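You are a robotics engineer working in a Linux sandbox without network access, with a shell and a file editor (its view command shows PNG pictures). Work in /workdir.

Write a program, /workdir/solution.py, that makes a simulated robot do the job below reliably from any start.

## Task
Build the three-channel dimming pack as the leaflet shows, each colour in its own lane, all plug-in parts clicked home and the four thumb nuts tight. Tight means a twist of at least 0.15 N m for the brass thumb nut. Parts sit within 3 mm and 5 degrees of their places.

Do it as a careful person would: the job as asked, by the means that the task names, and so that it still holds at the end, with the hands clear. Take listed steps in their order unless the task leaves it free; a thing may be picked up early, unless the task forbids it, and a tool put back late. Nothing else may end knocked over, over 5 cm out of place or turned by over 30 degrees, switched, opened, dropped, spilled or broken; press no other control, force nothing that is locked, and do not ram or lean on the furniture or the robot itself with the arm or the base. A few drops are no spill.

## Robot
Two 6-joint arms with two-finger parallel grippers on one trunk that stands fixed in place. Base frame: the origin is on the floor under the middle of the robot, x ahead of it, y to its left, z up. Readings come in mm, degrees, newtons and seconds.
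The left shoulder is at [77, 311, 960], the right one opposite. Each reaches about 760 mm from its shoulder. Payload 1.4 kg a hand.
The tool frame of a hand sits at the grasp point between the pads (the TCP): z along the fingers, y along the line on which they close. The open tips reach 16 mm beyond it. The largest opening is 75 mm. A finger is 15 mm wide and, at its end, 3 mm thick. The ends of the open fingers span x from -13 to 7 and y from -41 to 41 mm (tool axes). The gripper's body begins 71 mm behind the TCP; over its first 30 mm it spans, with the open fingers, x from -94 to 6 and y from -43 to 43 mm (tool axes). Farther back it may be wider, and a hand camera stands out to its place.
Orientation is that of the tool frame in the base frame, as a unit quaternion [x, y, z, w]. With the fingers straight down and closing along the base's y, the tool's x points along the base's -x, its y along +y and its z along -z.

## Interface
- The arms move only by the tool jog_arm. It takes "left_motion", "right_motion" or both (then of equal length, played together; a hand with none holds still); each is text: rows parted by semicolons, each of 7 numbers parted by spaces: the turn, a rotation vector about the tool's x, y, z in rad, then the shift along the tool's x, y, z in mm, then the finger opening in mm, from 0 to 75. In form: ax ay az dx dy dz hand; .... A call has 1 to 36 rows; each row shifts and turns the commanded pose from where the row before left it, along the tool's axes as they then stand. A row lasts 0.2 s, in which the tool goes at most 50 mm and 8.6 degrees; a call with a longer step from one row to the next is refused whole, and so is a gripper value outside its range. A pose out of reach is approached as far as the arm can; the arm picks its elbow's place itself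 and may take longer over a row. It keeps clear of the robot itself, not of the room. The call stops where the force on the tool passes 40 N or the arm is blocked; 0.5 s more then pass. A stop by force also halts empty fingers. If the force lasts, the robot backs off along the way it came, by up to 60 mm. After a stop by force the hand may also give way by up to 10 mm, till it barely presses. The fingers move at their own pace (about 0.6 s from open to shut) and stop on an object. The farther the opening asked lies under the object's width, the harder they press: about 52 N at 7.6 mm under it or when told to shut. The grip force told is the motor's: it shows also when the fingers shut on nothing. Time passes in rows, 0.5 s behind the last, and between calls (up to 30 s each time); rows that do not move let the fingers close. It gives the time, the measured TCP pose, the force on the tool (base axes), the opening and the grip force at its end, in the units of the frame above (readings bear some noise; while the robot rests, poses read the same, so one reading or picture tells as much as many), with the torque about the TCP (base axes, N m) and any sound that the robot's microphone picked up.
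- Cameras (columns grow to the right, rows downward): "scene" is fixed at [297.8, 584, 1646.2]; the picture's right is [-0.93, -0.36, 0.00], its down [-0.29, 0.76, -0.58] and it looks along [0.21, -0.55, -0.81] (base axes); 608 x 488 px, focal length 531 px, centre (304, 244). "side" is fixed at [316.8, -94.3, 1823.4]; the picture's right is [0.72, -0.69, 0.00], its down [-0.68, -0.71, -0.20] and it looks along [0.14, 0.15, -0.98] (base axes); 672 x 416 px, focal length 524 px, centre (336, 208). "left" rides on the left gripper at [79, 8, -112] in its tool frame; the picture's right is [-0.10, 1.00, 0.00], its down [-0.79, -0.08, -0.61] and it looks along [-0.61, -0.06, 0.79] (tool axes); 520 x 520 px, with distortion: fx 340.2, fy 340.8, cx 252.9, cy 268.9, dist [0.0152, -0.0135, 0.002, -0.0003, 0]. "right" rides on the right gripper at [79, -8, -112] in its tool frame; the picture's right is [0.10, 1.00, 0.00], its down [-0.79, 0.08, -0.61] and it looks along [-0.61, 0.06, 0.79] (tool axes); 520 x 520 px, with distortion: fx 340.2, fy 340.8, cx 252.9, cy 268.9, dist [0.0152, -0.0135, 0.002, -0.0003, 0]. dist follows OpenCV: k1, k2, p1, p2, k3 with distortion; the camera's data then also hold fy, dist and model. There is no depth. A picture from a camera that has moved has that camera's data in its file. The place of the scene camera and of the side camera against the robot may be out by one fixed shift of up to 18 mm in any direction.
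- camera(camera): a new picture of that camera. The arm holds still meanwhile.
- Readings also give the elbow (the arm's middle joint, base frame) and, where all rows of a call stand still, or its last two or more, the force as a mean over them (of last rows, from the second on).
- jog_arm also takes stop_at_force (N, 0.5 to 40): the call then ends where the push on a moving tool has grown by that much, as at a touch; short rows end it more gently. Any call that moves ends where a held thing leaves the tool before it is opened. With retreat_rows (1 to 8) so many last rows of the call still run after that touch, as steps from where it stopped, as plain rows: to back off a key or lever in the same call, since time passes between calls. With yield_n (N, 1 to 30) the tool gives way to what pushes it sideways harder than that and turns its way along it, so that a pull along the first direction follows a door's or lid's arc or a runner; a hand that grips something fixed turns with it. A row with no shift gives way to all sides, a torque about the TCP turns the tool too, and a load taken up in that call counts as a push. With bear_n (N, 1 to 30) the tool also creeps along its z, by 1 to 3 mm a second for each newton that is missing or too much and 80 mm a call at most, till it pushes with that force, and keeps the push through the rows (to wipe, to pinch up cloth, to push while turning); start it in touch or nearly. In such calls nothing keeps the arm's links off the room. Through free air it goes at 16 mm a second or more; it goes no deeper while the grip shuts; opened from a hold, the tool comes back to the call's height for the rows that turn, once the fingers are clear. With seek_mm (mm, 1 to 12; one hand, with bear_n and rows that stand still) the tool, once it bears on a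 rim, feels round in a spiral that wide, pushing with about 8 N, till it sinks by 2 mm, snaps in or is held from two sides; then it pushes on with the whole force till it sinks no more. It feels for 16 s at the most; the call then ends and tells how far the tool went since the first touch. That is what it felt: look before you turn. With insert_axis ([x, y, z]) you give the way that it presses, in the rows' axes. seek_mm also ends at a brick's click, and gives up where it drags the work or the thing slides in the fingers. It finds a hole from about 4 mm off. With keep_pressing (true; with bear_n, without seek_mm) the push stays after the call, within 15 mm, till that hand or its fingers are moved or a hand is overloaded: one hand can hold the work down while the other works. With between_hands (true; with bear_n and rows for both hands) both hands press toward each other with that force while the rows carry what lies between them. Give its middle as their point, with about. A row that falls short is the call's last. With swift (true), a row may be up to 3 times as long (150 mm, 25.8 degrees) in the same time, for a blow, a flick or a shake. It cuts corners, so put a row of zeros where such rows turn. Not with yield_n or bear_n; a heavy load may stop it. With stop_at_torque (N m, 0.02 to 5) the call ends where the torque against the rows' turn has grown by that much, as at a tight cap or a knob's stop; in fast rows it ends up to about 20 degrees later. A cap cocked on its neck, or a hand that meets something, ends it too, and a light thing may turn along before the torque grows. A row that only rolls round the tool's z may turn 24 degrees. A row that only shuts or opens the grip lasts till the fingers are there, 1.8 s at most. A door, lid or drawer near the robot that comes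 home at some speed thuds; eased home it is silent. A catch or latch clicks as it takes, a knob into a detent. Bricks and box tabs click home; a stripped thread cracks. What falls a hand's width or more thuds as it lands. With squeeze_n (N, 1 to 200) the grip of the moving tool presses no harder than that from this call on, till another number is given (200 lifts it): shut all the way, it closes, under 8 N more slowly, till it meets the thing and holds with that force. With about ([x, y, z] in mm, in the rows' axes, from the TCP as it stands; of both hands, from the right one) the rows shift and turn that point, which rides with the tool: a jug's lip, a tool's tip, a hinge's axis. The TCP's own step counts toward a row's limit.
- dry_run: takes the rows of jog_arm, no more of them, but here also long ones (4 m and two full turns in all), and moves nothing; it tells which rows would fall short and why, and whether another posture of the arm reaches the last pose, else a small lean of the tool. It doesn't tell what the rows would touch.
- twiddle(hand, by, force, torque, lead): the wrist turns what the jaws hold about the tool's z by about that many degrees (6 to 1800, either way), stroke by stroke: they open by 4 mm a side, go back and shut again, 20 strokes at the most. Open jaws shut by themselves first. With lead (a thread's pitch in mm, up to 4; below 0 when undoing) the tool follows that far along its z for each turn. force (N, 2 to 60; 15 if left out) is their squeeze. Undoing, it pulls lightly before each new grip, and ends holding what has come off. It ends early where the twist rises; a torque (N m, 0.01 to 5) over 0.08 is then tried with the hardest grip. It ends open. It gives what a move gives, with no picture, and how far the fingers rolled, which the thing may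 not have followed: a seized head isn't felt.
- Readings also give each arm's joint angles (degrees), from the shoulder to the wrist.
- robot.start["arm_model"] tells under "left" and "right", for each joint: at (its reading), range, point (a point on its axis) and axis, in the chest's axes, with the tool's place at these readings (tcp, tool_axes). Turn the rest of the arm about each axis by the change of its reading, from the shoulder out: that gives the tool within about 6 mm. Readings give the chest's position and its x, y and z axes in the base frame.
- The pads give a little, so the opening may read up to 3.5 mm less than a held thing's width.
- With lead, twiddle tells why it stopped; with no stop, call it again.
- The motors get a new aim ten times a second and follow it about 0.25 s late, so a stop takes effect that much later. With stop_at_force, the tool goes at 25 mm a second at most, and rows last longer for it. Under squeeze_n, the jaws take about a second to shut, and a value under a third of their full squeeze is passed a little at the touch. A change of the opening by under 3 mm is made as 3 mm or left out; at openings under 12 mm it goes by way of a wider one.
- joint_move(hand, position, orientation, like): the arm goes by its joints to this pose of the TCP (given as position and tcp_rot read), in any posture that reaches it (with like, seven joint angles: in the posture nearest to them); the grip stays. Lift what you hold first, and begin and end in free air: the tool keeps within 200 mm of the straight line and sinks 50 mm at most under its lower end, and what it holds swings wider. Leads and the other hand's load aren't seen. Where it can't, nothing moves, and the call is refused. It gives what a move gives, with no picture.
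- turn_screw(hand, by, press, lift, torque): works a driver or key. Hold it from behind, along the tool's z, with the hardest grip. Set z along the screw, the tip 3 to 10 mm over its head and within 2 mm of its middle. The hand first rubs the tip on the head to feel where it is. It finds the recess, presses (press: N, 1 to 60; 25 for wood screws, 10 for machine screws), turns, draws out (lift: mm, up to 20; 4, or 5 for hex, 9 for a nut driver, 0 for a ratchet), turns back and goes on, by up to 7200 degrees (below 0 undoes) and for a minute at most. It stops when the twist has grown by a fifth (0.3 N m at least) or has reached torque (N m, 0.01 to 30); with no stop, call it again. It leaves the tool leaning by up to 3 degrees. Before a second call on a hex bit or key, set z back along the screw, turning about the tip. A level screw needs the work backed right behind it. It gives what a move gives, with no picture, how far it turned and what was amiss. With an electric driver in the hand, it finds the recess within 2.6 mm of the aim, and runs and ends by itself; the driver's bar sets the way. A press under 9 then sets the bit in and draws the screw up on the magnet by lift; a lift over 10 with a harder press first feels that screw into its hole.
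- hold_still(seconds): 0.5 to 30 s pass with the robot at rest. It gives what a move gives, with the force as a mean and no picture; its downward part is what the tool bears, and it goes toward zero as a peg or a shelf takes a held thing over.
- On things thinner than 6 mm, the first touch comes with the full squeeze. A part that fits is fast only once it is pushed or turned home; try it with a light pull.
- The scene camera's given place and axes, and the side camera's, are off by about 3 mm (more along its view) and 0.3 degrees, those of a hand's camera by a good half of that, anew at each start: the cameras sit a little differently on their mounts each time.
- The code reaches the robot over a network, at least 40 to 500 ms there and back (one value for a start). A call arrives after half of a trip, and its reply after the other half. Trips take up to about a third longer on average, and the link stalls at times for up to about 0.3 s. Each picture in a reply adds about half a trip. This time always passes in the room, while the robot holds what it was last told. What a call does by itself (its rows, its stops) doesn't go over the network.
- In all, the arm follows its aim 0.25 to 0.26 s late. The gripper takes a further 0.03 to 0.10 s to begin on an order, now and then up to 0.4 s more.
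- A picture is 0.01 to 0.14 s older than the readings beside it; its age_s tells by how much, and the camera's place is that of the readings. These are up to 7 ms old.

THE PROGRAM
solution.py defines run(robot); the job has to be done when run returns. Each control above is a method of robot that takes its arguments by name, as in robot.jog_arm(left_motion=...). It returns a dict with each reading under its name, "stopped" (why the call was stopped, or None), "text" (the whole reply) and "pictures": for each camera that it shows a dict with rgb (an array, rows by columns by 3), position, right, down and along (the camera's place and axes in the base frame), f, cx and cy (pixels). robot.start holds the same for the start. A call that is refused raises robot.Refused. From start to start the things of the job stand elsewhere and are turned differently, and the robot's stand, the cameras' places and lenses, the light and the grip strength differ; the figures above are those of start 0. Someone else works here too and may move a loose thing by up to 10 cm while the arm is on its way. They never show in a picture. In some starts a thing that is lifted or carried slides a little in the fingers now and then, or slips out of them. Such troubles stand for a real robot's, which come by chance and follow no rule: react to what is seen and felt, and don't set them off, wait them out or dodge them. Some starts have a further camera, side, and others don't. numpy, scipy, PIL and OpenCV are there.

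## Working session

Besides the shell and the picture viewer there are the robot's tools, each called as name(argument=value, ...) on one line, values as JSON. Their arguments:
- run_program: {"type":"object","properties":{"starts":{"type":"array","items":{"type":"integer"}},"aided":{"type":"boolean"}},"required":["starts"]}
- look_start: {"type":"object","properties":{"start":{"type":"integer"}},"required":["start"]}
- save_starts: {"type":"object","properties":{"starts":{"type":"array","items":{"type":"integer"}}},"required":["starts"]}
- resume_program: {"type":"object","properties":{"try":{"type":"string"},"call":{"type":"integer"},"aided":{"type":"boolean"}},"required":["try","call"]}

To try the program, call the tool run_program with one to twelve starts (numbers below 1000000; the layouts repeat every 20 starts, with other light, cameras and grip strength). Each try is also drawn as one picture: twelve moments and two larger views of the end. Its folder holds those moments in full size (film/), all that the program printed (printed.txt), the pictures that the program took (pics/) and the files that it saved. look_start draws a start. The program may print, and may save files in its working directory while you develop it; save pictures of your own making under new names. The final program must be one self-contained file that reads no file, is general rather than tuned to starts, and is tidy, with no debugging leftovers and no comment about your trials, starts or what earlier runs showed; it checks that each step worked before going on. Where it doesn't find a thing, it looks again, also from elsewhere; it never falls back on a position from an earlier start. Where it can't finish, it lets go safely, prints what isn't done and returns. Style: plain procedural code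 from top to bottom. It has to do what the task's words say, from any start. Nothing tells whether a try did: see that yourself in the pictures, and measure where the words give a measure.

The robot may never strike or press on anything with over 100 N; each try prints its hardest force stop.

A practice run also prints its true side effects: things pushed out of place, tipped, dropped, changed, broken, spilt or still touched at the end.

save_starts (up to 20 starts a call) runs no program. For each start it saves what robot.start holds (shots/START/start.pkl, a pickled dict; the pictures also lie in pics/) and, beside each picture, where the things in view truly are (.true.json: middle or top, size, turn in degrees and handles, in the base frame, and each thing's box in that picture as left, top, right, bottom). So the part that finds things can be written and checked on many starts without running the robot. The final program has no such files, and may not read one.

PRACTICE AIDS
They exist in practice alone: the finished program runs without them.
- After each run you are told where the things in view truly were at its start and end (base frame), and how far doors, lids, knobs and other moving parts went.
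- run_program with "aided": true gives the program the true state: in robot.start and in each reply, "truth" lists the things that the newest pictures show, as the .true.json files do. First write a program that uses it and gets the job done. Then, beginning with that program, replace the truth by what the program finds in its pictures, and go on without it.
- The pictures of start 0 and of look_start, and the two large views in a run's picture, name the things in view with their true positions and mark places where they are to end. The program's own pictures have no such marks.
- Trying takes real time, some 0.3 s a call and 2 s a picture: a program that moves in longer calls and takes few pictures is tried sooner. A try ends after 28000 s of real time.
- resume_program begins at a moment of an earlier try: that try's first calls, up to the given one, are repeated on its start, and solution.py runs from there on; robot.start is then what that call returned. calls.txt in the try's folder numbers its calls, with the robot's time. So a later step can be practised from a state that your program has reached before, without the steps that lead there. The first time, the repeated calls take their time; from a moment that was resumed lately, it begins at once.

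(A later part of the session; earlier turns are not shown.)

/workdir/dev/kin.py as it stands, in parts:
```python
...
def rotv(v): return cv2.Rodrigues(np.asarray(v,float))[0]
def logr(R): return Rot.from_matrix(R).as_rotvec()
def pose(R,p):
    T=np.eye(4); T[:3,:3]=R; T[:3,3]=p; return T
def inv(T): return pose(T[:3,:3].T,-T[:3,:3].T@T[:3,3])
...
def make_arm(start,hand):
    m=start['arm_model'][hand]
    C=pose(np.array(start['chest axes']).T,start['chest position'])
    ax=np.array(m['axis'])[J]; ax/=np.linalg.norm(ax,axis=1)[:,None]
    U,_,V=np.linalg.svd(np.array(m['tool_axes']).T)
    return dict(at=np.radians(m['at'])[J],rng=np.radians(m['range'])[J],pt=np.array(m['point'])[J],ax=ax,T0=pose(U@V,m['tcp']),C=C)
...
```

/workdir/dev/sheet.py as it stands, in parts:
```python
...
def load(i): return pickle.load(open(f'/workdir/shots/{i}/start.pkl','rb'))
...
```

```bash
cd /workdir; ls -R runs/002_start0 | head -40; head -c 3000 runs/002_start0/printed.txt; cat runs/002_start0/calls.txt
```

```text
runs/002_start0:
calls.txt
film
film.png
pics
printed.txt
solution.py

runs/002_start0/film:
00_0s.png
01_0s.png
02_5s.png
03_5s.png
04_5s.png
05_5s.png
06_10s.png
07_10s.png
08_10s.png
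09_10s.png
10_11s.png
11_11s.png

runs/002_start0/pics:
000_left.json
000_left.png
000_right.json
000_right.png
000_scene.json
000_scene.png
000_side.json
000_side.png
014_left.json
014_left.png
/workdir/runs/002_start0 ['.link', 'solution.py', 'printed.txt', 'pics'] True 3.13.15 (main, Aug  5 2026, 12:25:43) [GCC 15.3.0] 2
['Refused', 'start']
0.8 [260.8, 467.0, 1003.2] [-0.002, 1.0, 0.006, 0.003] []
1.5 [260.8, 467.0, 1003.2] [-0.002, 1.0, 0.006, 0.003] []
2.3 [260.8, 467.0, 1003.2] [-0.002, 1.0, 0.006, 0.003] []
clock: 2.3
left_position: [260.8, 467.0, 1003.2]
left_tcp_rot: [-0.002, 1.0, 0.006, 0.003]
left_wrist_force: [0.9, 0.4, 0.2]
left_mean force: [-0.06, 0.0, -0.04]
left_torque: [-0.02, 0.01, 0.0]
left_finger_gap: 75.0
left_grasp_force: 0.1
left_joint angles: [-34.1, 4.9, 0.0, 94.1, 80.4, 90.4, -33.9]
left_elbow: [94.9, 324.1, 1223.0]
right_position: [310.6, -124.6, 971.9]
right_tcp_rot: [-0.002, 1.0, -0.003, 0.003]
right_wrist_force: [0.5, 1.0, 0.0]
right_mean force: [0.19, -0.11, 0.32]
right_torque: [-0.01, 0.0, 0.0]
right_finger_gap: 75.0
right_grasp_force: 0.1
right_joint angles: [31.0, 15.5, 0.0, 88.7, 75.7, 90.4, 30.8]
right_elbow: [138.1, -253.0, 1214.0]
left joints allow a turn about the tool's z of: [80.0, -160.0]
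chest position: [0.1, 0.2, 960.2]
chest axes: [[1.0, 0.0, 0.0], [0.0, 1.0, 0.0], [0.0, 0.0, 1.0]]
dict_keys(['stopped', 'text', 'clock', 'left_position', 'left_tcp_rot', 'left_wrist_force', 'left_mean force', 'left_torque', 'left_finger_gap', 'left_grasp_force', 'left_joint angles', 'left_elbow', 'right_position', 'right_tcp_rot', 'right_wrist_force', 'right_mean force', 'right_torque', 'right_finger_gap', 'right_grasp_force', 'right_joint angles', 'right_elbow', "left joints allow a turn about the tool's z of", 'chest position', 'chest axes', 'pictures'])
3.0 [288.7, 467.6, 1002.3] [-0.002, 1.0, 0.006, 0.003] [-31.4, 10.1, 0.0, 88.4, 80.8, 90.4, -31.2]
3.8 [319.5, 468.3, 1002.4] [-0.001, 1.0, 0.006, 0.003] [-28.8, 16.2, 0.0, 80.9, 82.2, 90.4, -28.7]
4.6 [348.9, 467.6, 1003.5] [-0.001, 1.0, 0.006, 0.004] [-26.6, 22.4, 0.0, 72.2, 84.6, 90.4, -26.4]
5.3 [349.4, 467.7, 1004.6] [-0.001, 1.0, 0.006, 0.005] [-26.6, 22.4, 0.0, 71.9, 84.8, 90.4, -26.5]
6.1 [349.3, 468.0, 1004.6] [-0.001, 1.0, 0.006, 0.005] [-26.6, 22.4, 0.0, 71.9, 84.7, 90.4, -26.5]
6.9 [348.3, 468.0, 1003.7] [-0.002, 1.0, 0.005, 0.003] [-26.6, 22.4, 0.0, 72.2, 84.7, 90.4, -26.5]
7.6 [347.2, 467.4, 1002.5] [-0.002, 1.0, 0.004, 0.002] [-26.7, 22.4, 0.0, 72.5, 84.7, 90.4, -26.5]
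8.4 [347.2, 467.3, 1002.5] [-0.002, 1.0, 0.004, 0.002] [-26.7, 22.4, 0.0, 72.5, 84.7, 90.4, -26.5]
9.2 [345.9, 467.1, 1002.2] [-0.003, 1.0, 0.003, 0.0] [-26.8, 22.1, 0.0, 72.9, 84.7, 90.4, -26.5]
taken dict_keys(['stopped', 'text', 'taken', 'pictures'])
{'stopped': None, 'text': 'left hand would fall short: row 1 (row 1: joint 4 at its end (1 is at the shoulder); short by 367.0 mm and 0.0 degrees; no clear posture reaches the last pose from here)', 'left hand would fall short': 'row 1 (row 1: joint 4 at its end (1 is at the shoulder); short by 367.0 mm and 0.0 degrees; no clear posture reaches the last pose from here)', 'pictures': {}}
clock: 10.3
left_position: [345.9, 467.1, 101 0.8 s jog_arm
2 1.5 s jog_arm
3 2.3 s jog_arm
4 3.0 s jog_arm
5 3.8 s jog_arm
6 4.6 s jog_arm
7 5.3 s jog_arm
8 6.1 s jog_arm
9 6.9 s jog_arm
10 7.6 s jog_arm
11 8.4 s jog_arm
12 9.2 s jog_arm
13 9.2 s camera
14 9.3 s dry_run
15 10.3 s hold_still
16 11.4 s joint_move
```

```bash
cd /workdir; cat > dev/lib0.py <<'E'
import sys; sys.path.insert(0,'/workdir/dev')
from kin import *
import pickle,os
np.set_printoptions(precision=2,suppress=True,linewidth=200)
S={}
def init(robot):
    S.update(robot=robot,r=robot.start,n=0)
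    st=robot.start
    if 'arm_model' not in st: st=pickle.load(open('/workdir/shots/0/start.pkl','rb'))
    S['arm']={h:make_arm(st,h) for h in ('left','right')}
    S['gap']={h:75 for h in ('left','right')}
def tcp(h,r=None):
    r=r or S['r']; return pose(Rot.from_quat(r[h+'_tcp_rot']).as_matrix(),r[h+'_position'])
def joints(h,r=None): return np.radians((r or S['r'])[h+'_joint angles'])[J]
def rows_for(path,gap):
    out=[]
    for A,B in zip(path,path[1:]):
        D=inv(A)@B
        out.append(' '.join(f'{v:.5f}' for v in logr(D[:3,:3]))+' '+' '.join(f'{v:.3f}' for v in D[:3,3])+f' {gap:.2f}')
    return out
def line(A,B,mm=40,deg=7):
    w=logr(A[:3,:3].T@B[:3,:3]); n=max(1,math.ceil(np.linalg.norm(B[:3,3]-A[:3,3])/mm),math.ceil(np.degrees(np.linalg.norm(w))/deg))
    return [pose(A[:3,:3]@rotv(w*k/n),A[:3,3]+(B[:3,3]-A[:3,3])*k/n) for k in range(n+1)]
def jog(h,rows,**kw):
    for i in range(0,len(rows),36):
        S['r']=S['robot'].jog_arm(**{h+'_motion':'; '.join(rows[i:i+36])},**kw)
        if S['r']['stopped']: print('STOP',S['r']['stopped']); break
    return S['r']
def move(h,T,gap=None,mm=40,deg=7,**kw):
    if gap is not None: S['gap'][h]=gap
    return jog(h,rows_for(line(tcp(h),T,mm,deg),S['gap'][h]),**kw)
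def grip(h,gap,**kw):
    S['gap'][h]=gap; return jog(h,[f'0 0 0 0 0 0 {gap}'],**kw)
def snap(cam,tag=''):
    p=S['robot'].camera(camera=cam)['pictures'][cam]; S['n']+=1
    pickle.dump((p,{k:v for k,v in S['r'].items() if k not in('pictures','text')}),open(f"s{S['n']:03d}_{cam}_{tag}.pkl",'wb'))
    cv2.imwrite(f"s{S['n']:03d}_{cam}_{tag}.png",p['rgb'][:,:,::-1])
    return p
DOWN=np.diag([-1.,1,-1])
def Rz(d): return rotv([0,0,np.radians(d)])
def Ry(d): return rotv([0,np.radians(d),0])
def Rx(d): return rotv([np.radians(d),0,0])
def tool(p,yaw=0,tilt=0): return pose(Rz(yaw)@Ry(-tilt)@DOWN,p)
E
python3 - <<'E'
import sys; sys.path.insert(0,'/workdir/dev')
from lib0 import *; from sheet import load
s=load(13); p=s['pictures']['scene']
def bp(p,u,v,z):
    d=p['along']+p['right']*(u-p['cx'])/p['f']+p['down']*(v-p['cy'])/p['f']; return p['position']+d*(z-p['position'][2])/d[2]
print(bp(p,469,376,740),bp(p,230,435,740),bp(p,240,310,775),bp(p,357,263,775),bp(p,390,325,775),bp(p,265,372,775))
for i in range(3):
  s=load(i)
  for h in ('left','right'):
    p=s['pictures'][h]; C=pose(np.c_[p['right'],p['down'],p['along']],p['position'])
    print(h,(inv(tcp(h,s))@C)[:3].round(4).tolist(),p['f'],p['cx'],p['cy'])
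E
```

```text
[594.07  75.21 740.  ] [ 534.9  -338.86  740.  ] [ 342.21 -255.55  775.  ] [329.51 -17.52 775.  ] [469.58 -19.18 775.  ] [ 468.99 -252.93  775.  ]
left [[-0.0973, -0.788, -0.6079, 78.4009], [0.9953, -0.078, -0.0582, 7.1626], [-0.0016, -0.6107, 0.7918, -112.4965]] 340.2 252.9 268.9
right [[0.0978, -0.787, -0.6092, 78.9806], [0.9952, 0.0754, 0.0623, -7.5567], [-0.0032, -0.6123, 0.7906, -112.3725]] 340.2 252.9 268.9
left [[-0.0976, -0.7867, -0.6096, 79.1847], [0.9953, -0.0775, -0.0594, 7.2575], [-0.0005, -0.6125, 0.7904, -112.0701]] 340.2 252.9 268.9
right [[0.0987, -0.7867, -0.6094, 78.3888], [0.9951, 0.0774, 0.0611, -7.5439], [-0.0009, -0.6124, 0.7906, -112.0317]] 340.2 252.9 268.9
left [[-0.0969, -0.7875, -0.6087, 78.7118], [0.9953, -0.076, -0.0601, 7.4319], [0.0011, -0.6117, 0.7911, -112.3509]] 340.2 252.9 268.9
right [[0.0978, -0.787, -0.6091, 78.6759], [0.9952, 0.0788, 0.058, -7.4204], [0.0024, -0.6119, 0.791, -112.089]] 340.2 252.9 268.9
```

```bash
cd /workdir; cat > solution.py <<'E'
import sys; sys.path.insert(0,'/workdir/dev')
from lib0 import *
def look(h,target,dist,yaw,tilt,tag,px=(253,140)):
    # put the target at pixel px at that distance
    sg=1 if h=='left' else -1
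    Rc=np.array([[-0.0973*sg, -0.788, -0.6079],[0.9953, -0.078*sg, -0.0582*sg],[0, -0.6107, 0.7918]]); pc=np.array([78.8,7.4*sg,-112.2])
    d=Rc@np.array([(px[0]-253)/340,(px[1]-269)/340,1]); d/=np.linalg.norm(d)
    T=tool([0,0,0],yaw,tilt); T[:3,3]=np.array(target)-T[:3,:3]@(pc+d*dist)
    q,e=ik(S['arm'][h],T,joints(h)); print(tag,T[:3,3],np.degrees(q),e)
    if e<1:
        move(h,T); move(h,T); snap(h,tag)
def run(robot):
    init(robot)
    move('left',tool([330,250,980],0,0))
    look('right',[630,-200,860],260,20,35,'leaf1')
    look('right',[630,-60,860],260,30,35,'leaf2')
    look('right',[403,-137,760],260,20,-10,'case_top')
    look('right',[403,-137,760],220,20,15,'case_obl')
    look('right',[426,-403,765],260,0,-10,'plate_top')
    look('right',[426,-403,765],230,-40,25,'plate_obl')
    look('right',[300,-400,755],210,0,-10,'knobs')
    look('right',[300,-400,755],190,0,10,'knobs2')
    look('left',[411,70,760],190,-20,0,'fuse')
    look('left',[317,127,760],190,-20,0,'dimmer')
    look('left',[317,127,760],190,-60,15,'dimmer2')
    look('left',[230,63,760],180,-40,0,'nut')
E
```

```text
(no output)
```

run_program(starts=[13])

```text
start 13: the program ran to its end; ended at 30 s after 31 calls; force stops 0; side effects: none; picture: runs/003_start13/film.png
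truly, at the start (base frame, mm): black face plate middle [426.0, -403.0, 778.0], turned -90.0 degrees; white outlet module middle [459.0, 173.0, 767.0], turned -90.0 degrees; white outlet module middle [459.0, 103.0, 767.0], turned -90.0 degrees; white outlet module middle [459.0, 33.0, 767.0], turned -90.0 degrees; yellow fuse middle [355.0, 227.0, 757.0], turned 40.0 degrees; yellow fuse middle [383.0, 140.0, 757.0], turned -10.0 degrees; yellow fuse middle [411.0, 55.0, 757.0], turned 158.0 degrees; red dimmer module middle [317.0, 127.0, 766.0], turned -148.0 degrees; green dimmer module middle [245.0, -95.0, 766.0], turned 173.0 degrees; blue dimmer module middle [235.0, 223.0, 766.0], turned 164.0 degrees; brass thumb nut middle [225.0, -147.0, 757.0], turned 123.0 degrees; brass thumb nut middle [277.0, -15.0, 757.0], turned -13.0 degrees; brass thumb nut middle [216.0, 63.0, 757.0], turned 56.0 degrees; brass thumb nut middle [199.0, 114.0, 757.0], turned 140.0 degrees; red lamp lens middle [277.0, -414.0, 758.0], turned 116.0 degrees; green lamp lens middle [315.0, -377.0, 758.0], turned 141.0 degrees
truly, at the end (base frame, mm): black face plate middle [426.0, -403.0, 778.0], turned -90.0 degrees; white outlet module middle [459.0, 173.0, 767.0], turned -90.0 degrees; white outlet module middle [459.0, 103.0, 767.0], turned -90.0 degrees; white outlet module middle [459.0, 33.0, 767.0], turned -90.0 degrees; yellow fuse middle [355.0, 227.0, 757.0], turned 40.0 degrees; yellow fuse middle [383.0, 140.0, 757.0], turned -10.0 degrees; yellow fuse middle [411.0, 55.0, 757.0], turned 158.0 degrees; red dimmer module middle [317.0, 127.0, 766.0], turned -148.0 degrees; green dimmer module middle [245.0, -95.0, 766.0], turned 173.0 degrees; blue dimmer module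 middle [235.0, 223.0, 766.0], turned 164.0 degrees; brass thumb nut middle [225.0, -147.0, 757.0], turned 123.0 degrees; brass thumb nut middle [277.0, -15.0, 757.0], turned -13.0 degrees; brass thumb nut middle [216.0, 63.0, 757.0], turned 56.0 degrees; brass thumb nut middle [199.0, 114.0, 757.0], turned 140.0 degrees; red lamp lens middle [277.0, -414.0, 758.0], turned 116.0 degrees; green lamp lens middle [315.0, -377.0, 758.0], turned 141.0 degrees
leaf1 [ 559.06 -225.35  974.03] [  6.97  30.19  71.71  43.81  82.57 -10.73] 0.00016488871774887493
leaf2 [564.54 -97.28 974.03] [20.89 41.04 54.28 50.02 84.79 -7.49] 0.01963730473606944
case_top [ 428.56 -127.22  893.9 ] [24.33 56.47 43.41 88.   89.25  4.27] 11.52342424022338
case_obl [ 392.41 -139.24  858.94] [ 25.8   22.04 105.69  37.35  91.5    5.6 ] 0.006718878824003483
plate_top [ 453.37 -402.55  898.9 ] [-12.44  55.56  43.96  88.    92.14 -12.26] 12.396087765068282
plate_obl [ 400.45 -379.93  868.03] [-10.8   10.86 119.67  27.32 101.9   26.86] 0.001473883725497326
knobs [ 333.28 -398.22  839.27] [-15.89  29.61 102.91  57.11  92.72 -15.66] 0.0007928551184390854
knobs2 [ 311.46 -397.68  827.73] [-20.2   10.23 129.41  30.96  86.56 -19.92] 0.0004194343765899921
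fuse [432.68  59.64 829.63] [31.68 55.47 57.42 67.12 90.   11.68] 0.00045308123837904245
dimmer [338.68 116.64 829.63] [ 31.8   30.42 101.24  48.35  90.    11.81] 0.00015974865779168717
dimmer2 [317.53 121.44 833.45] [ 34.71  14.23 122.91  29.25  83.65 -24.53] 2.398298722647386e-05
nut [248.87  43.79 820.06] [ 51.97  28.56 106.7   44.75  90.    11.97] 0.00011791482697164765
```

```bash
cd /workdir; cat > dev/mont.py <<'E'
import sys,cv2,numpy as np,os
# usage: mont.py out cols scale x0,y0,x1,y1 files...
out,cols,sc,box=sys.argv[1],int(sys.argv[2]),float(sys.argv[3]),sys.argv[4]
ims=[]
for f in sys.argv[5:]:
    im=cv2.imread(f)
    if box!='-':
        x0,y0,x1,y1=map(int,box.split(',')); im=im[y0:y1,x0:x1]
    im=cv2.resize(im,None,fx=sc,fy=sc,interpolation=cv2.INTER_CUBIC if sc>=1 else cv2.INTER_AREA)
    cv2.putText(im,os.path.basename(f)[:-4],(3,14),0,0.45,(0,255,255),1); ims.append(im)
H=max(i.shape[0] for i in ims);W=max(i.shape[1] for i in ims)
ims=[cv2.copyMakeBorder(i,0,H-i.shape[0],0,W-i.shape[1],0) for i in ims]
while len(ims)%cols: ims.append(np.zeros_like(ims[0]))
cv2.imwrite(out,np.vstack([np.hstack(ims[i:i+cols]) for i in range(0,len(ims),cols)]))
E
cd runs/003_start13; python3 /workdir/dev/mont.py /workdir/tmp/a.png 2 1.9 0,0,520,380 s001*.png s002*.png s003*.png s004*.png;  python3 /workdir/dev/mont.py /workdir/tmp/b.png 2 1.9 0,0,520,300 s00[5-9]*.png s010*.png
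```

```text
(no output)
```

View /workdir/tmp/a.png

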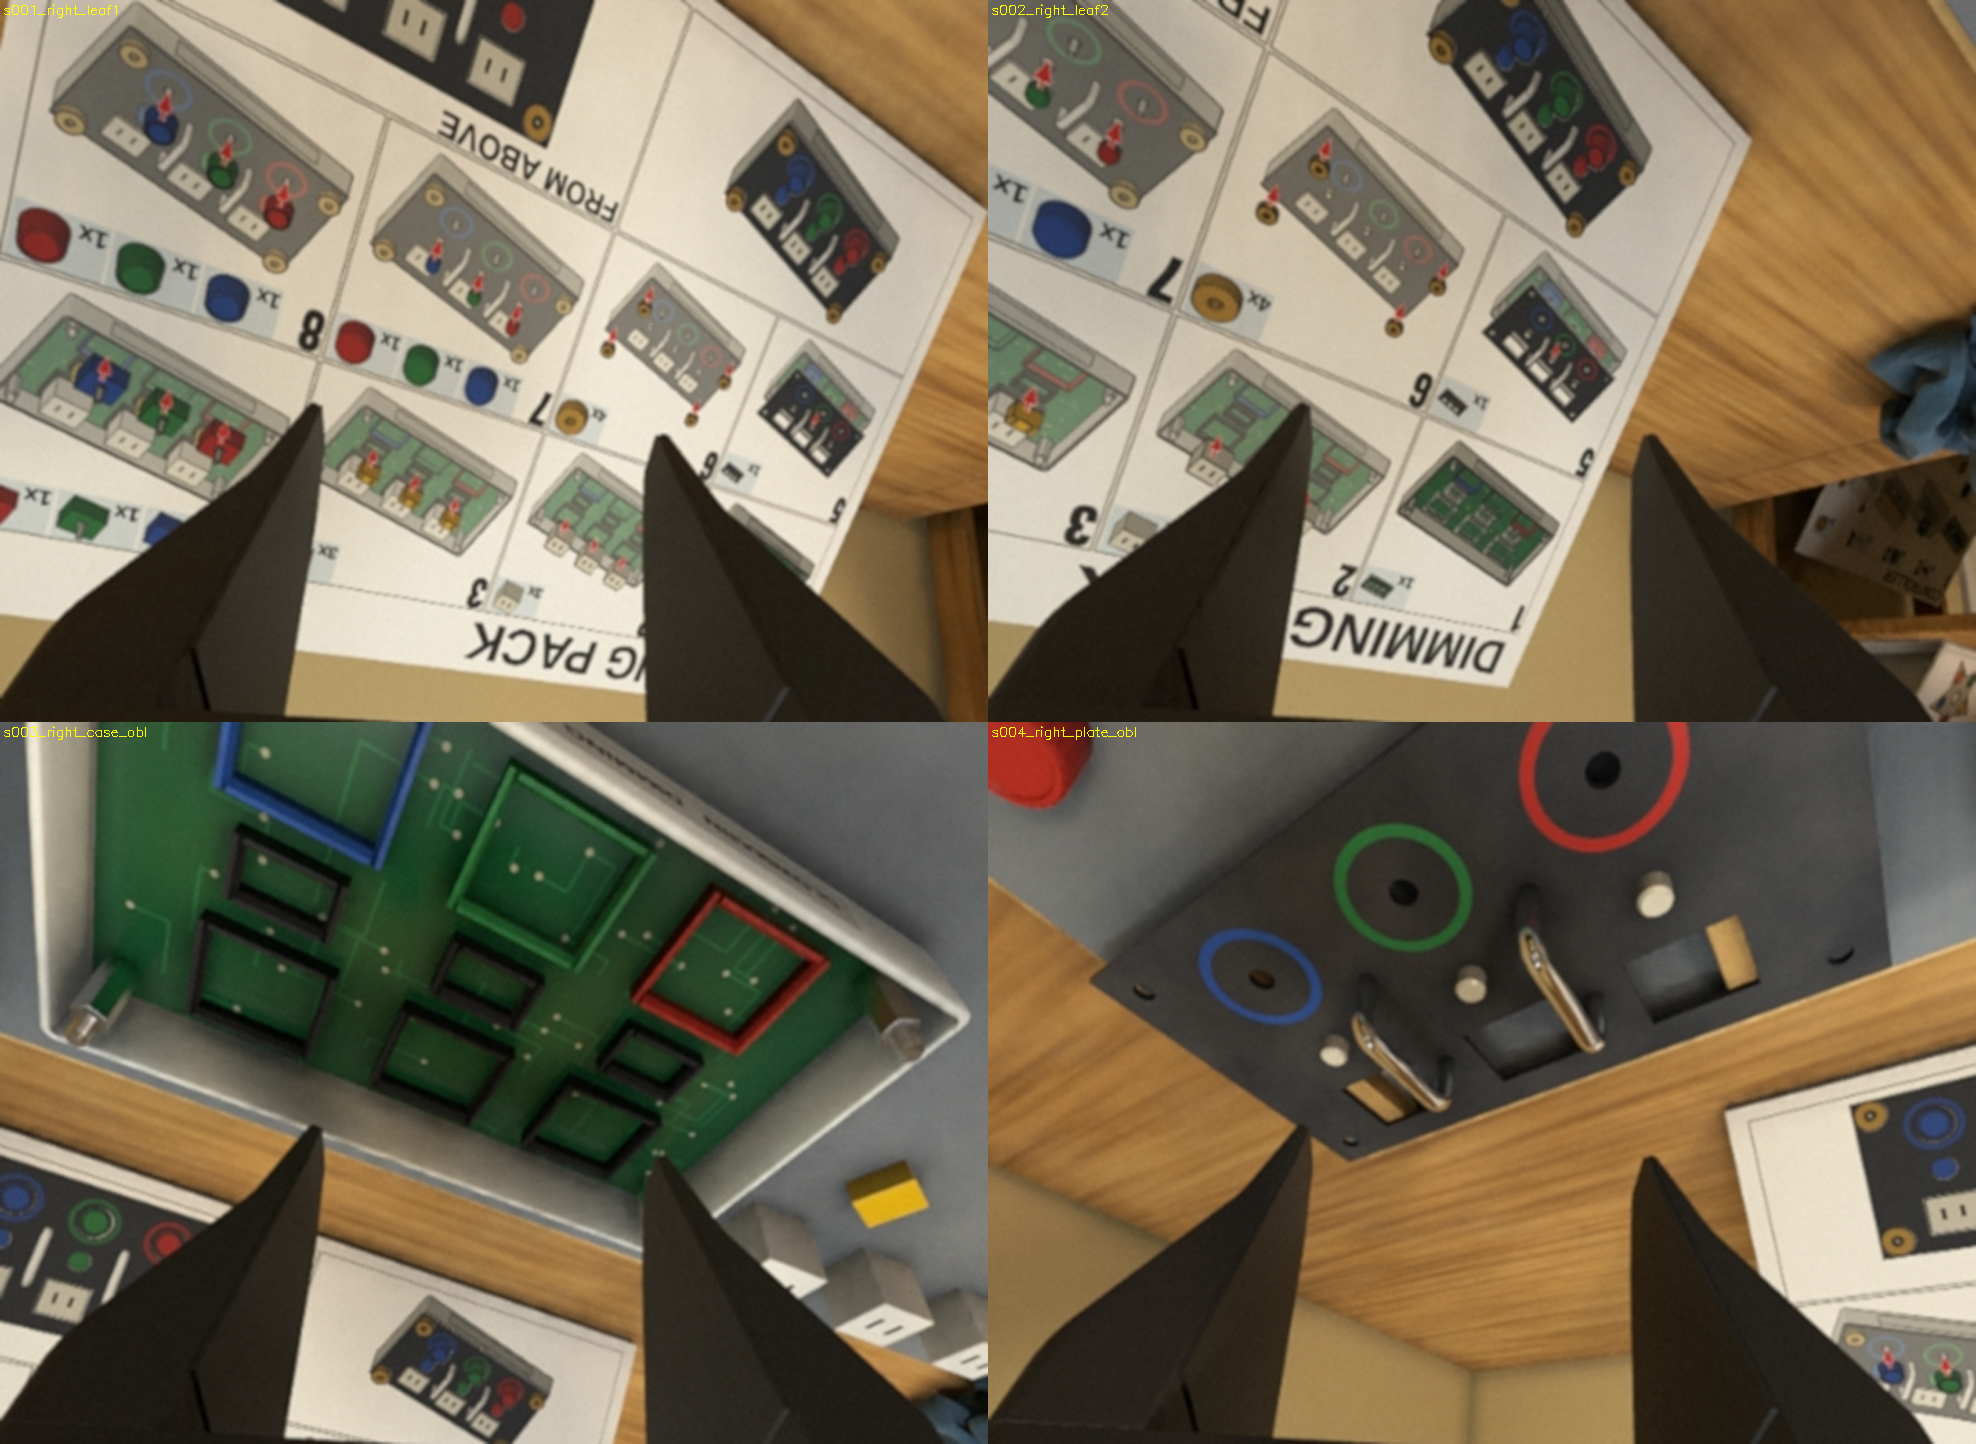

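View /workdir/tmp/b.png

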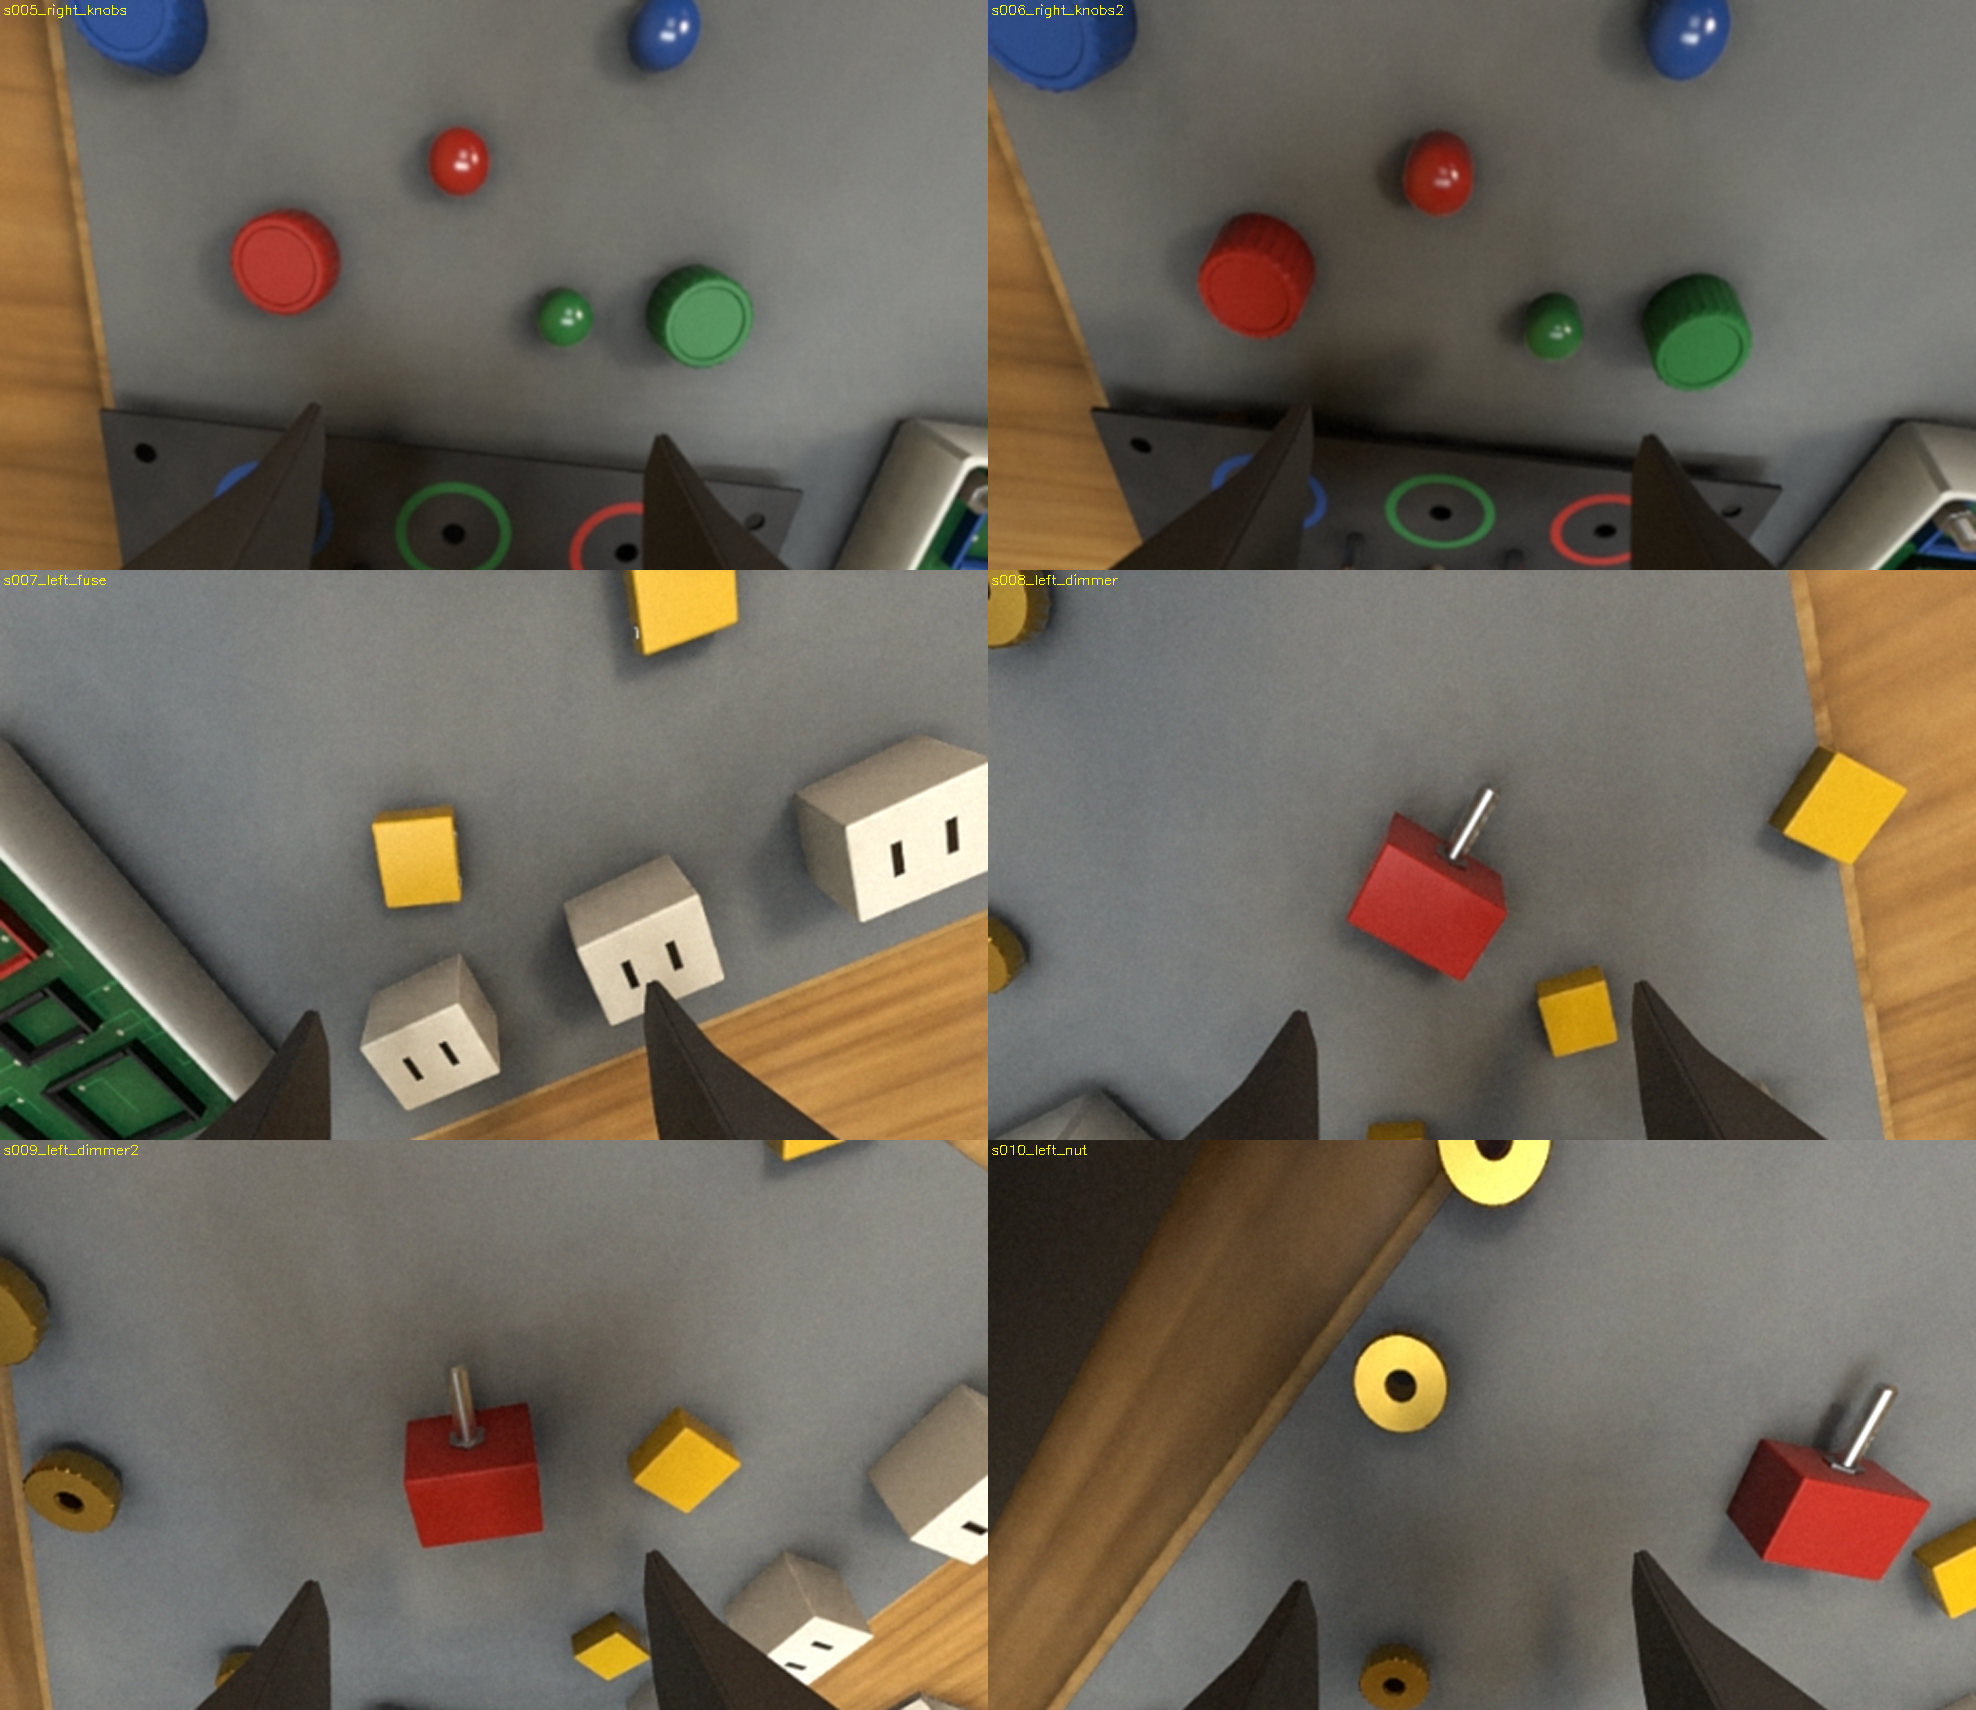

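```bash
cd /workdir; cat >> dev/lib0.py <<'E'
def cam_in_tool(h):
    sg=1 if h=='left' else -1
    Rc=np.array([[-0.0976*sg, -0.787, -0.609],[0.9953, -0.077*sg, -0.060*sg],[0, -0.612, 0.791]]); U,_,V=np.linalg.svd(Rc)
    return pose(U@V,[78.8,7.4*sg,-112.2])
def view_pose(h,target,dist,R,px=(253,140)):
    C=cam_in_tool(h); d=C[:3,:3]@np.array([(px[0]-253)/340,(px[1]-269)/340,1]); d/=np.linalg.norm(d)
    return pose(R,np.array(target)-R@(C[:3,3]+d*dist))
def low_point(T):
    P=np.array([[0,41,16],[0,-41,16],[-94,43,-71],[-94,-43,-71],[95,0,-100]])
    return (P@T[:3,:3].T+T[:3,3])[:,2].min()
def jmove(h,q,deg=7,mm=40):
    a=S['arm'][h]; q0=joints(h); n=2
    while True:
        path=[fk(a,q0+(q-q0)*k/n) for k in range(n+1)]
        if all(np.linalg.norm(A[:3,3]-B[:3,3])<mm and np.degrees(np.linalg.norm(logr(A[:3,:3].T@B[:3,:3])))<deg for A,B in zip(path,path[1:])): break
        n+=1
    return jog(h,rows_for(path,S['gap'][h]))
def qguess(h,T):
    a=S['arm'][h]; d=T[:3,3]-a['pt'][0]; az=math.atan2(d[1],d[0])*a['ax'][0][2]
    return np.array([az,.6,1.3,1.0,math.pi/2,0])
E
cat > solution.py <<'E'
import sys,time; sys.path.insert(0,'/workdir/dev')
from lib0 import *
def views(h,target,n,rng,tag,yaws,tilts,dists):
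    V=[]
    while len(V)<n:
        R=Rz(rng.uniform(*yaws))@Ry(-rng.uniform(*tilts))@Rx(rng.uniform(-15,15))@DOWN
        T=view_pose(h,np.array(target)+rng.normal(0,15,3)*[1,1,0],rng.uniform(*dists),R)
        if low_point(T)<835: continue
        q,e=ik(S['arm'][h],T,qguess(h,T))
        if e<0.5 and (q>S['arm'][h]['rng'][:,0]+.1).all() and (q<S['arm'][h]['rng'][:,1]-.05).all(): V.append(q)
    V.sort(key=lambda q:q[5])
    for q in V:
        t=time.time(); jmove(h,q); t1=time.time(); snap(h,tag); print(tag,np.degrees(q),np.degrees(joints(h)-q),round(t1-t,1),round(time.time()-t1,1))
def run(robot):
    init(robot); rng=np.random.default_rng(1); print(time.time())
    move('left',tool([330,330,980],0,0))
    views('right',[403,-137,760],16,rng,'case',(-70,110),(-25,25),(210,300))
    views('right',[426,-403,765],10,rng,'plate',(-80,70),(-25,25),(210,300))
    move('right',tool([330,-330,980],0,0))
    views('left',[403,-137,760],8,rng,'case',(-120,30),(-25,35),(210,300))
    move('left',tool([330,200,980],0,0))
    print(time.time())
E
```

```text
(no output)
```

run_program(starts=[13])

```text
start 13: the program ran to its end; ended at 72 s after 71 calls; force stops 0; side effects: none; picture: runs/004_start13/film.png
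truly, at the start (base frame, mm): black face plate middle [426.0, -403.0, 778.0], turned -90.0 degrees; white outlet module middle [459.0, 173.0, 767.0], turned -90.0 degrees; white outlet module middle [459.0, 103.0, 767.0], turned -90.0 degrees; white outlet module middle [459.0, 33.0, 767.0], turned -90.0 degrees; yellow fuse middle [355.0, 227.0, 757.0], turned 40.0 degrees; yellow fuse middle [383.0, 140.0, 757.0], turned -10.0 degrees; yellow fuse middle [411.0, 55.0, 757.0], turned 158.0 degrees; red dimmer module middle [317.0, 127.0, 766.0], turned -148.0 degrees; green dimmer module middle [245.0, -95.0, 766.0], turned 173.0 degrees; blue dimmer module middle [235.0, 223.0, 766.0], turned 164.0 degrees; brass thumb nut middle [225.0, -147.0, 757.0], turned 123.0 degrees; brass thumb nut middle [277.0, -15.0, 757.0], turned -13.0 degrees; brass thumb nut middle [216.0, 63.0, 757.0], turned 56.0 degrees; brass thumb nut middle [199.0, 114.0, 757.0], turned 140.0 degrees; red lamp lens middle [277.0, -414.0, 758.0], turned 116.0 degrees; green lamp lens middle [315.0, -377.0, 758.0], turned 141.0 degrees
truly, at the end (base frame, mm): black face plate middle [426.0, -403.0, 778.0], turned -90.0 degrees; white outlet module middle [459.0, 173.0, 767.0], turned -90.0 degrees; white outlet module middle [459.0, 103.0, 767.0], turned -90.0 degrees; white outlet module middle [459.0, 33.0, 767.0], turned -90.0 degrees; yellow fuse middle [355.0, 227.0, 757.0], turned 40.0 degrees; yellow fuse middle [383.0, 140.0, 757.0], turned -10.0 degrees; yellow fuse middle [411.0, 55.0, 757.0], turned 158.0 degrees; red dimmer module middle [317.0, 127.0, 766.0], turned -148.0 degrees; green dimmer module middle [245.0, -95.0, 766.0], turned 173.0 degrees; blue dimmer module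 middle [235.0, 223.0, 766.0], turned 164.0 degrees; brass thumb nut middle [225.0, -147.0, 757.0], turned 123.0 degrees; brass thumb nut middle [277.0, -15.0, 757.0], turned -13.0 degrees; brass thumb nut middle [216.0, 63.0, 757.0], turned 56.0 degrees; brass thumb nut middle [199.0, 114.0, 757.0], turned 140.0 degrees; red lamp lens middle [277.0, -414.0, 758.0], turned 116.0 degrees; green lamp lens middle [315.0, -377.0, 758.0], turned 141.0 degrees
.5  -0.79  0.27] 1.0 0.6
case [ 25.82  13.73 103.55  50.6   91.03  26.78] [ 0.28 -0.73  0.45 -0.2   0.57  0.02] 0.8 0.5
case [  8.57  18.07 111.08  44.59  76.96  28.9 ] [ 0.23  0.03 -0.08 -0.19  0.34  0.4 ] 0.8 0.5
case [ 34.45  42.53  62.69  80.06 103.4   31.72] [-0.35 -0.53  0.71 -0.56 -0.6  -0.42] 1.0 0.6
case [ 25.28  12.98 107.59  46.26  95.88  47.5 ] [ 0.12  0.72 -0.69  0.64  0.22 -0.3 ] 0.9 0.6
case [ 16.17  13.94 107.84  48.48  83.19  59.74] [-0.17 -0.44  0.46 -0.58  0.01 -0.04] 0.9 0.6
case [ 32.28  21.68  98.6   52.13 112.31  71.76] [-0.18 -0.48  0.4   0.07 -0.41  0.24] 0.8 0.6
case [18.71 41.61 73.09 73.78 91.69 74.92] [ 0.19  0.39 -0.49  0.22  0.61 -0.02] 1.0 0.6
case [ 31.43  40.22  72.48  74.49 103.12  80.81] [-0.33  0.18  0.62 -0.29 -0.52 -0.11] 0.7 0.5
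plate [-20.61  16.21  97.92  59.81  77.85 -83.9 ] [ 0.51 -0.41 -0.02 -0.01  0.15  0.8 ] 2.6 0.6
plate [-11.39  42.54  71.76  73.2   86.07 -76.22] [-0.21 -0.74  0.44 -0.3  -0.57 -0.58] 0.9 0.5
plate [-16.89  32.02  89.57  56.5   78.14 -66.19] [ 0.29  0.98 -0.47  0.3   0.56 -0.41] 0.8 0.6
plate [-12.44  24.01  96.49  52.3   87.25 -52.94] [-0.46 -0.41  0.31 -0.2  -0.25  0.34] 0.7 0.5
plate [ -1.62  37.42  77.84  69.1  105.02 -29.73] [ 0.12 -0.42  0.06  0.2  -0.02 -0.07] 0.9 0.6
plate [ -7.09  27.39  97.35  47.29  97.35 -28.49] [ 0.49  0.81 -0.65  0.11  0.25  0.09] 0.8 0.5
plate [-32.34   6.49 113.8   42.68  69.48 -19.67] [-0.26 -0.29  0.4  -0.08  0.02 -0.03] 1.3 0.5
plate [-14.07  17.   112.95  30.55  94.32  -3.37] [-0.13 -0.9   0.85 -0.25 -0.12  0.07] 0.7 0.7
plate [-15.03   3.16 126.55  25.69  97.06  31.56] [ 0.13  1.14 -1.15  0.31 -0.26  0.04] 1.1 0.5
plate [  5.49  24.37  94.74  61.29 114.72  56.78] [-0.09 -0.97  0.86 -0.39  0.28  0.02] 0.9 0.5
case [ 51.39  72.75  14.61  79.32  77.72 -47.16] [-0.09 -1.35  2.19 -1.12 -0.22  0.46] 2.2 0.6
case [ 48.1   31.27  94.56  22.49  74.06 -33.74] [ 0.    0.83 -1.16  0.41 -0.16 -0.36] 0.9 0.6
case [ 53.57  37.23  84.82  25.12  92.51 -10.88] [-0.07 -0.83  1.08 -0.32 -0.21 -0.12] 0.9 0.6
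case [48.06 59.83 35.27 68.54 81.48 -9.13] [ 0.24  0.27 -0.57  0.16  0.22 -0.07] 0.9 0.7
case [49.94 44.6  71.8  39.32 89.67 15.02] [-0.34  0.8  -0.7   0.88 -0.77  0.18] 0.9 0.6
case [49.74 50.13 52.23 58.32 89.44 28.91] [ 0.16 -1.23  1.47 -1.12  0.66  0.19] 0.7 0.5
case [ 55.42  39.37  75.66  42.53 104.61  51.33] [-0.02  0.63 -0.36  0.27 -0.41 -0.23] 0.9 0.5
case [ 54.08  54.91  43.56  72.06 102.02  76.54] [ 0.22 -0.61  0.04 -0.26  0.48  0.16] 0.9 0.6
1798521631.1882236
```

```bash
cd /workdir/runs/004_start13; python3 /workdir/dev/mont.py /workdir/tmp/a.png 6 0.62 0,0,520,400 s*.png
```

```text
(no output)
```

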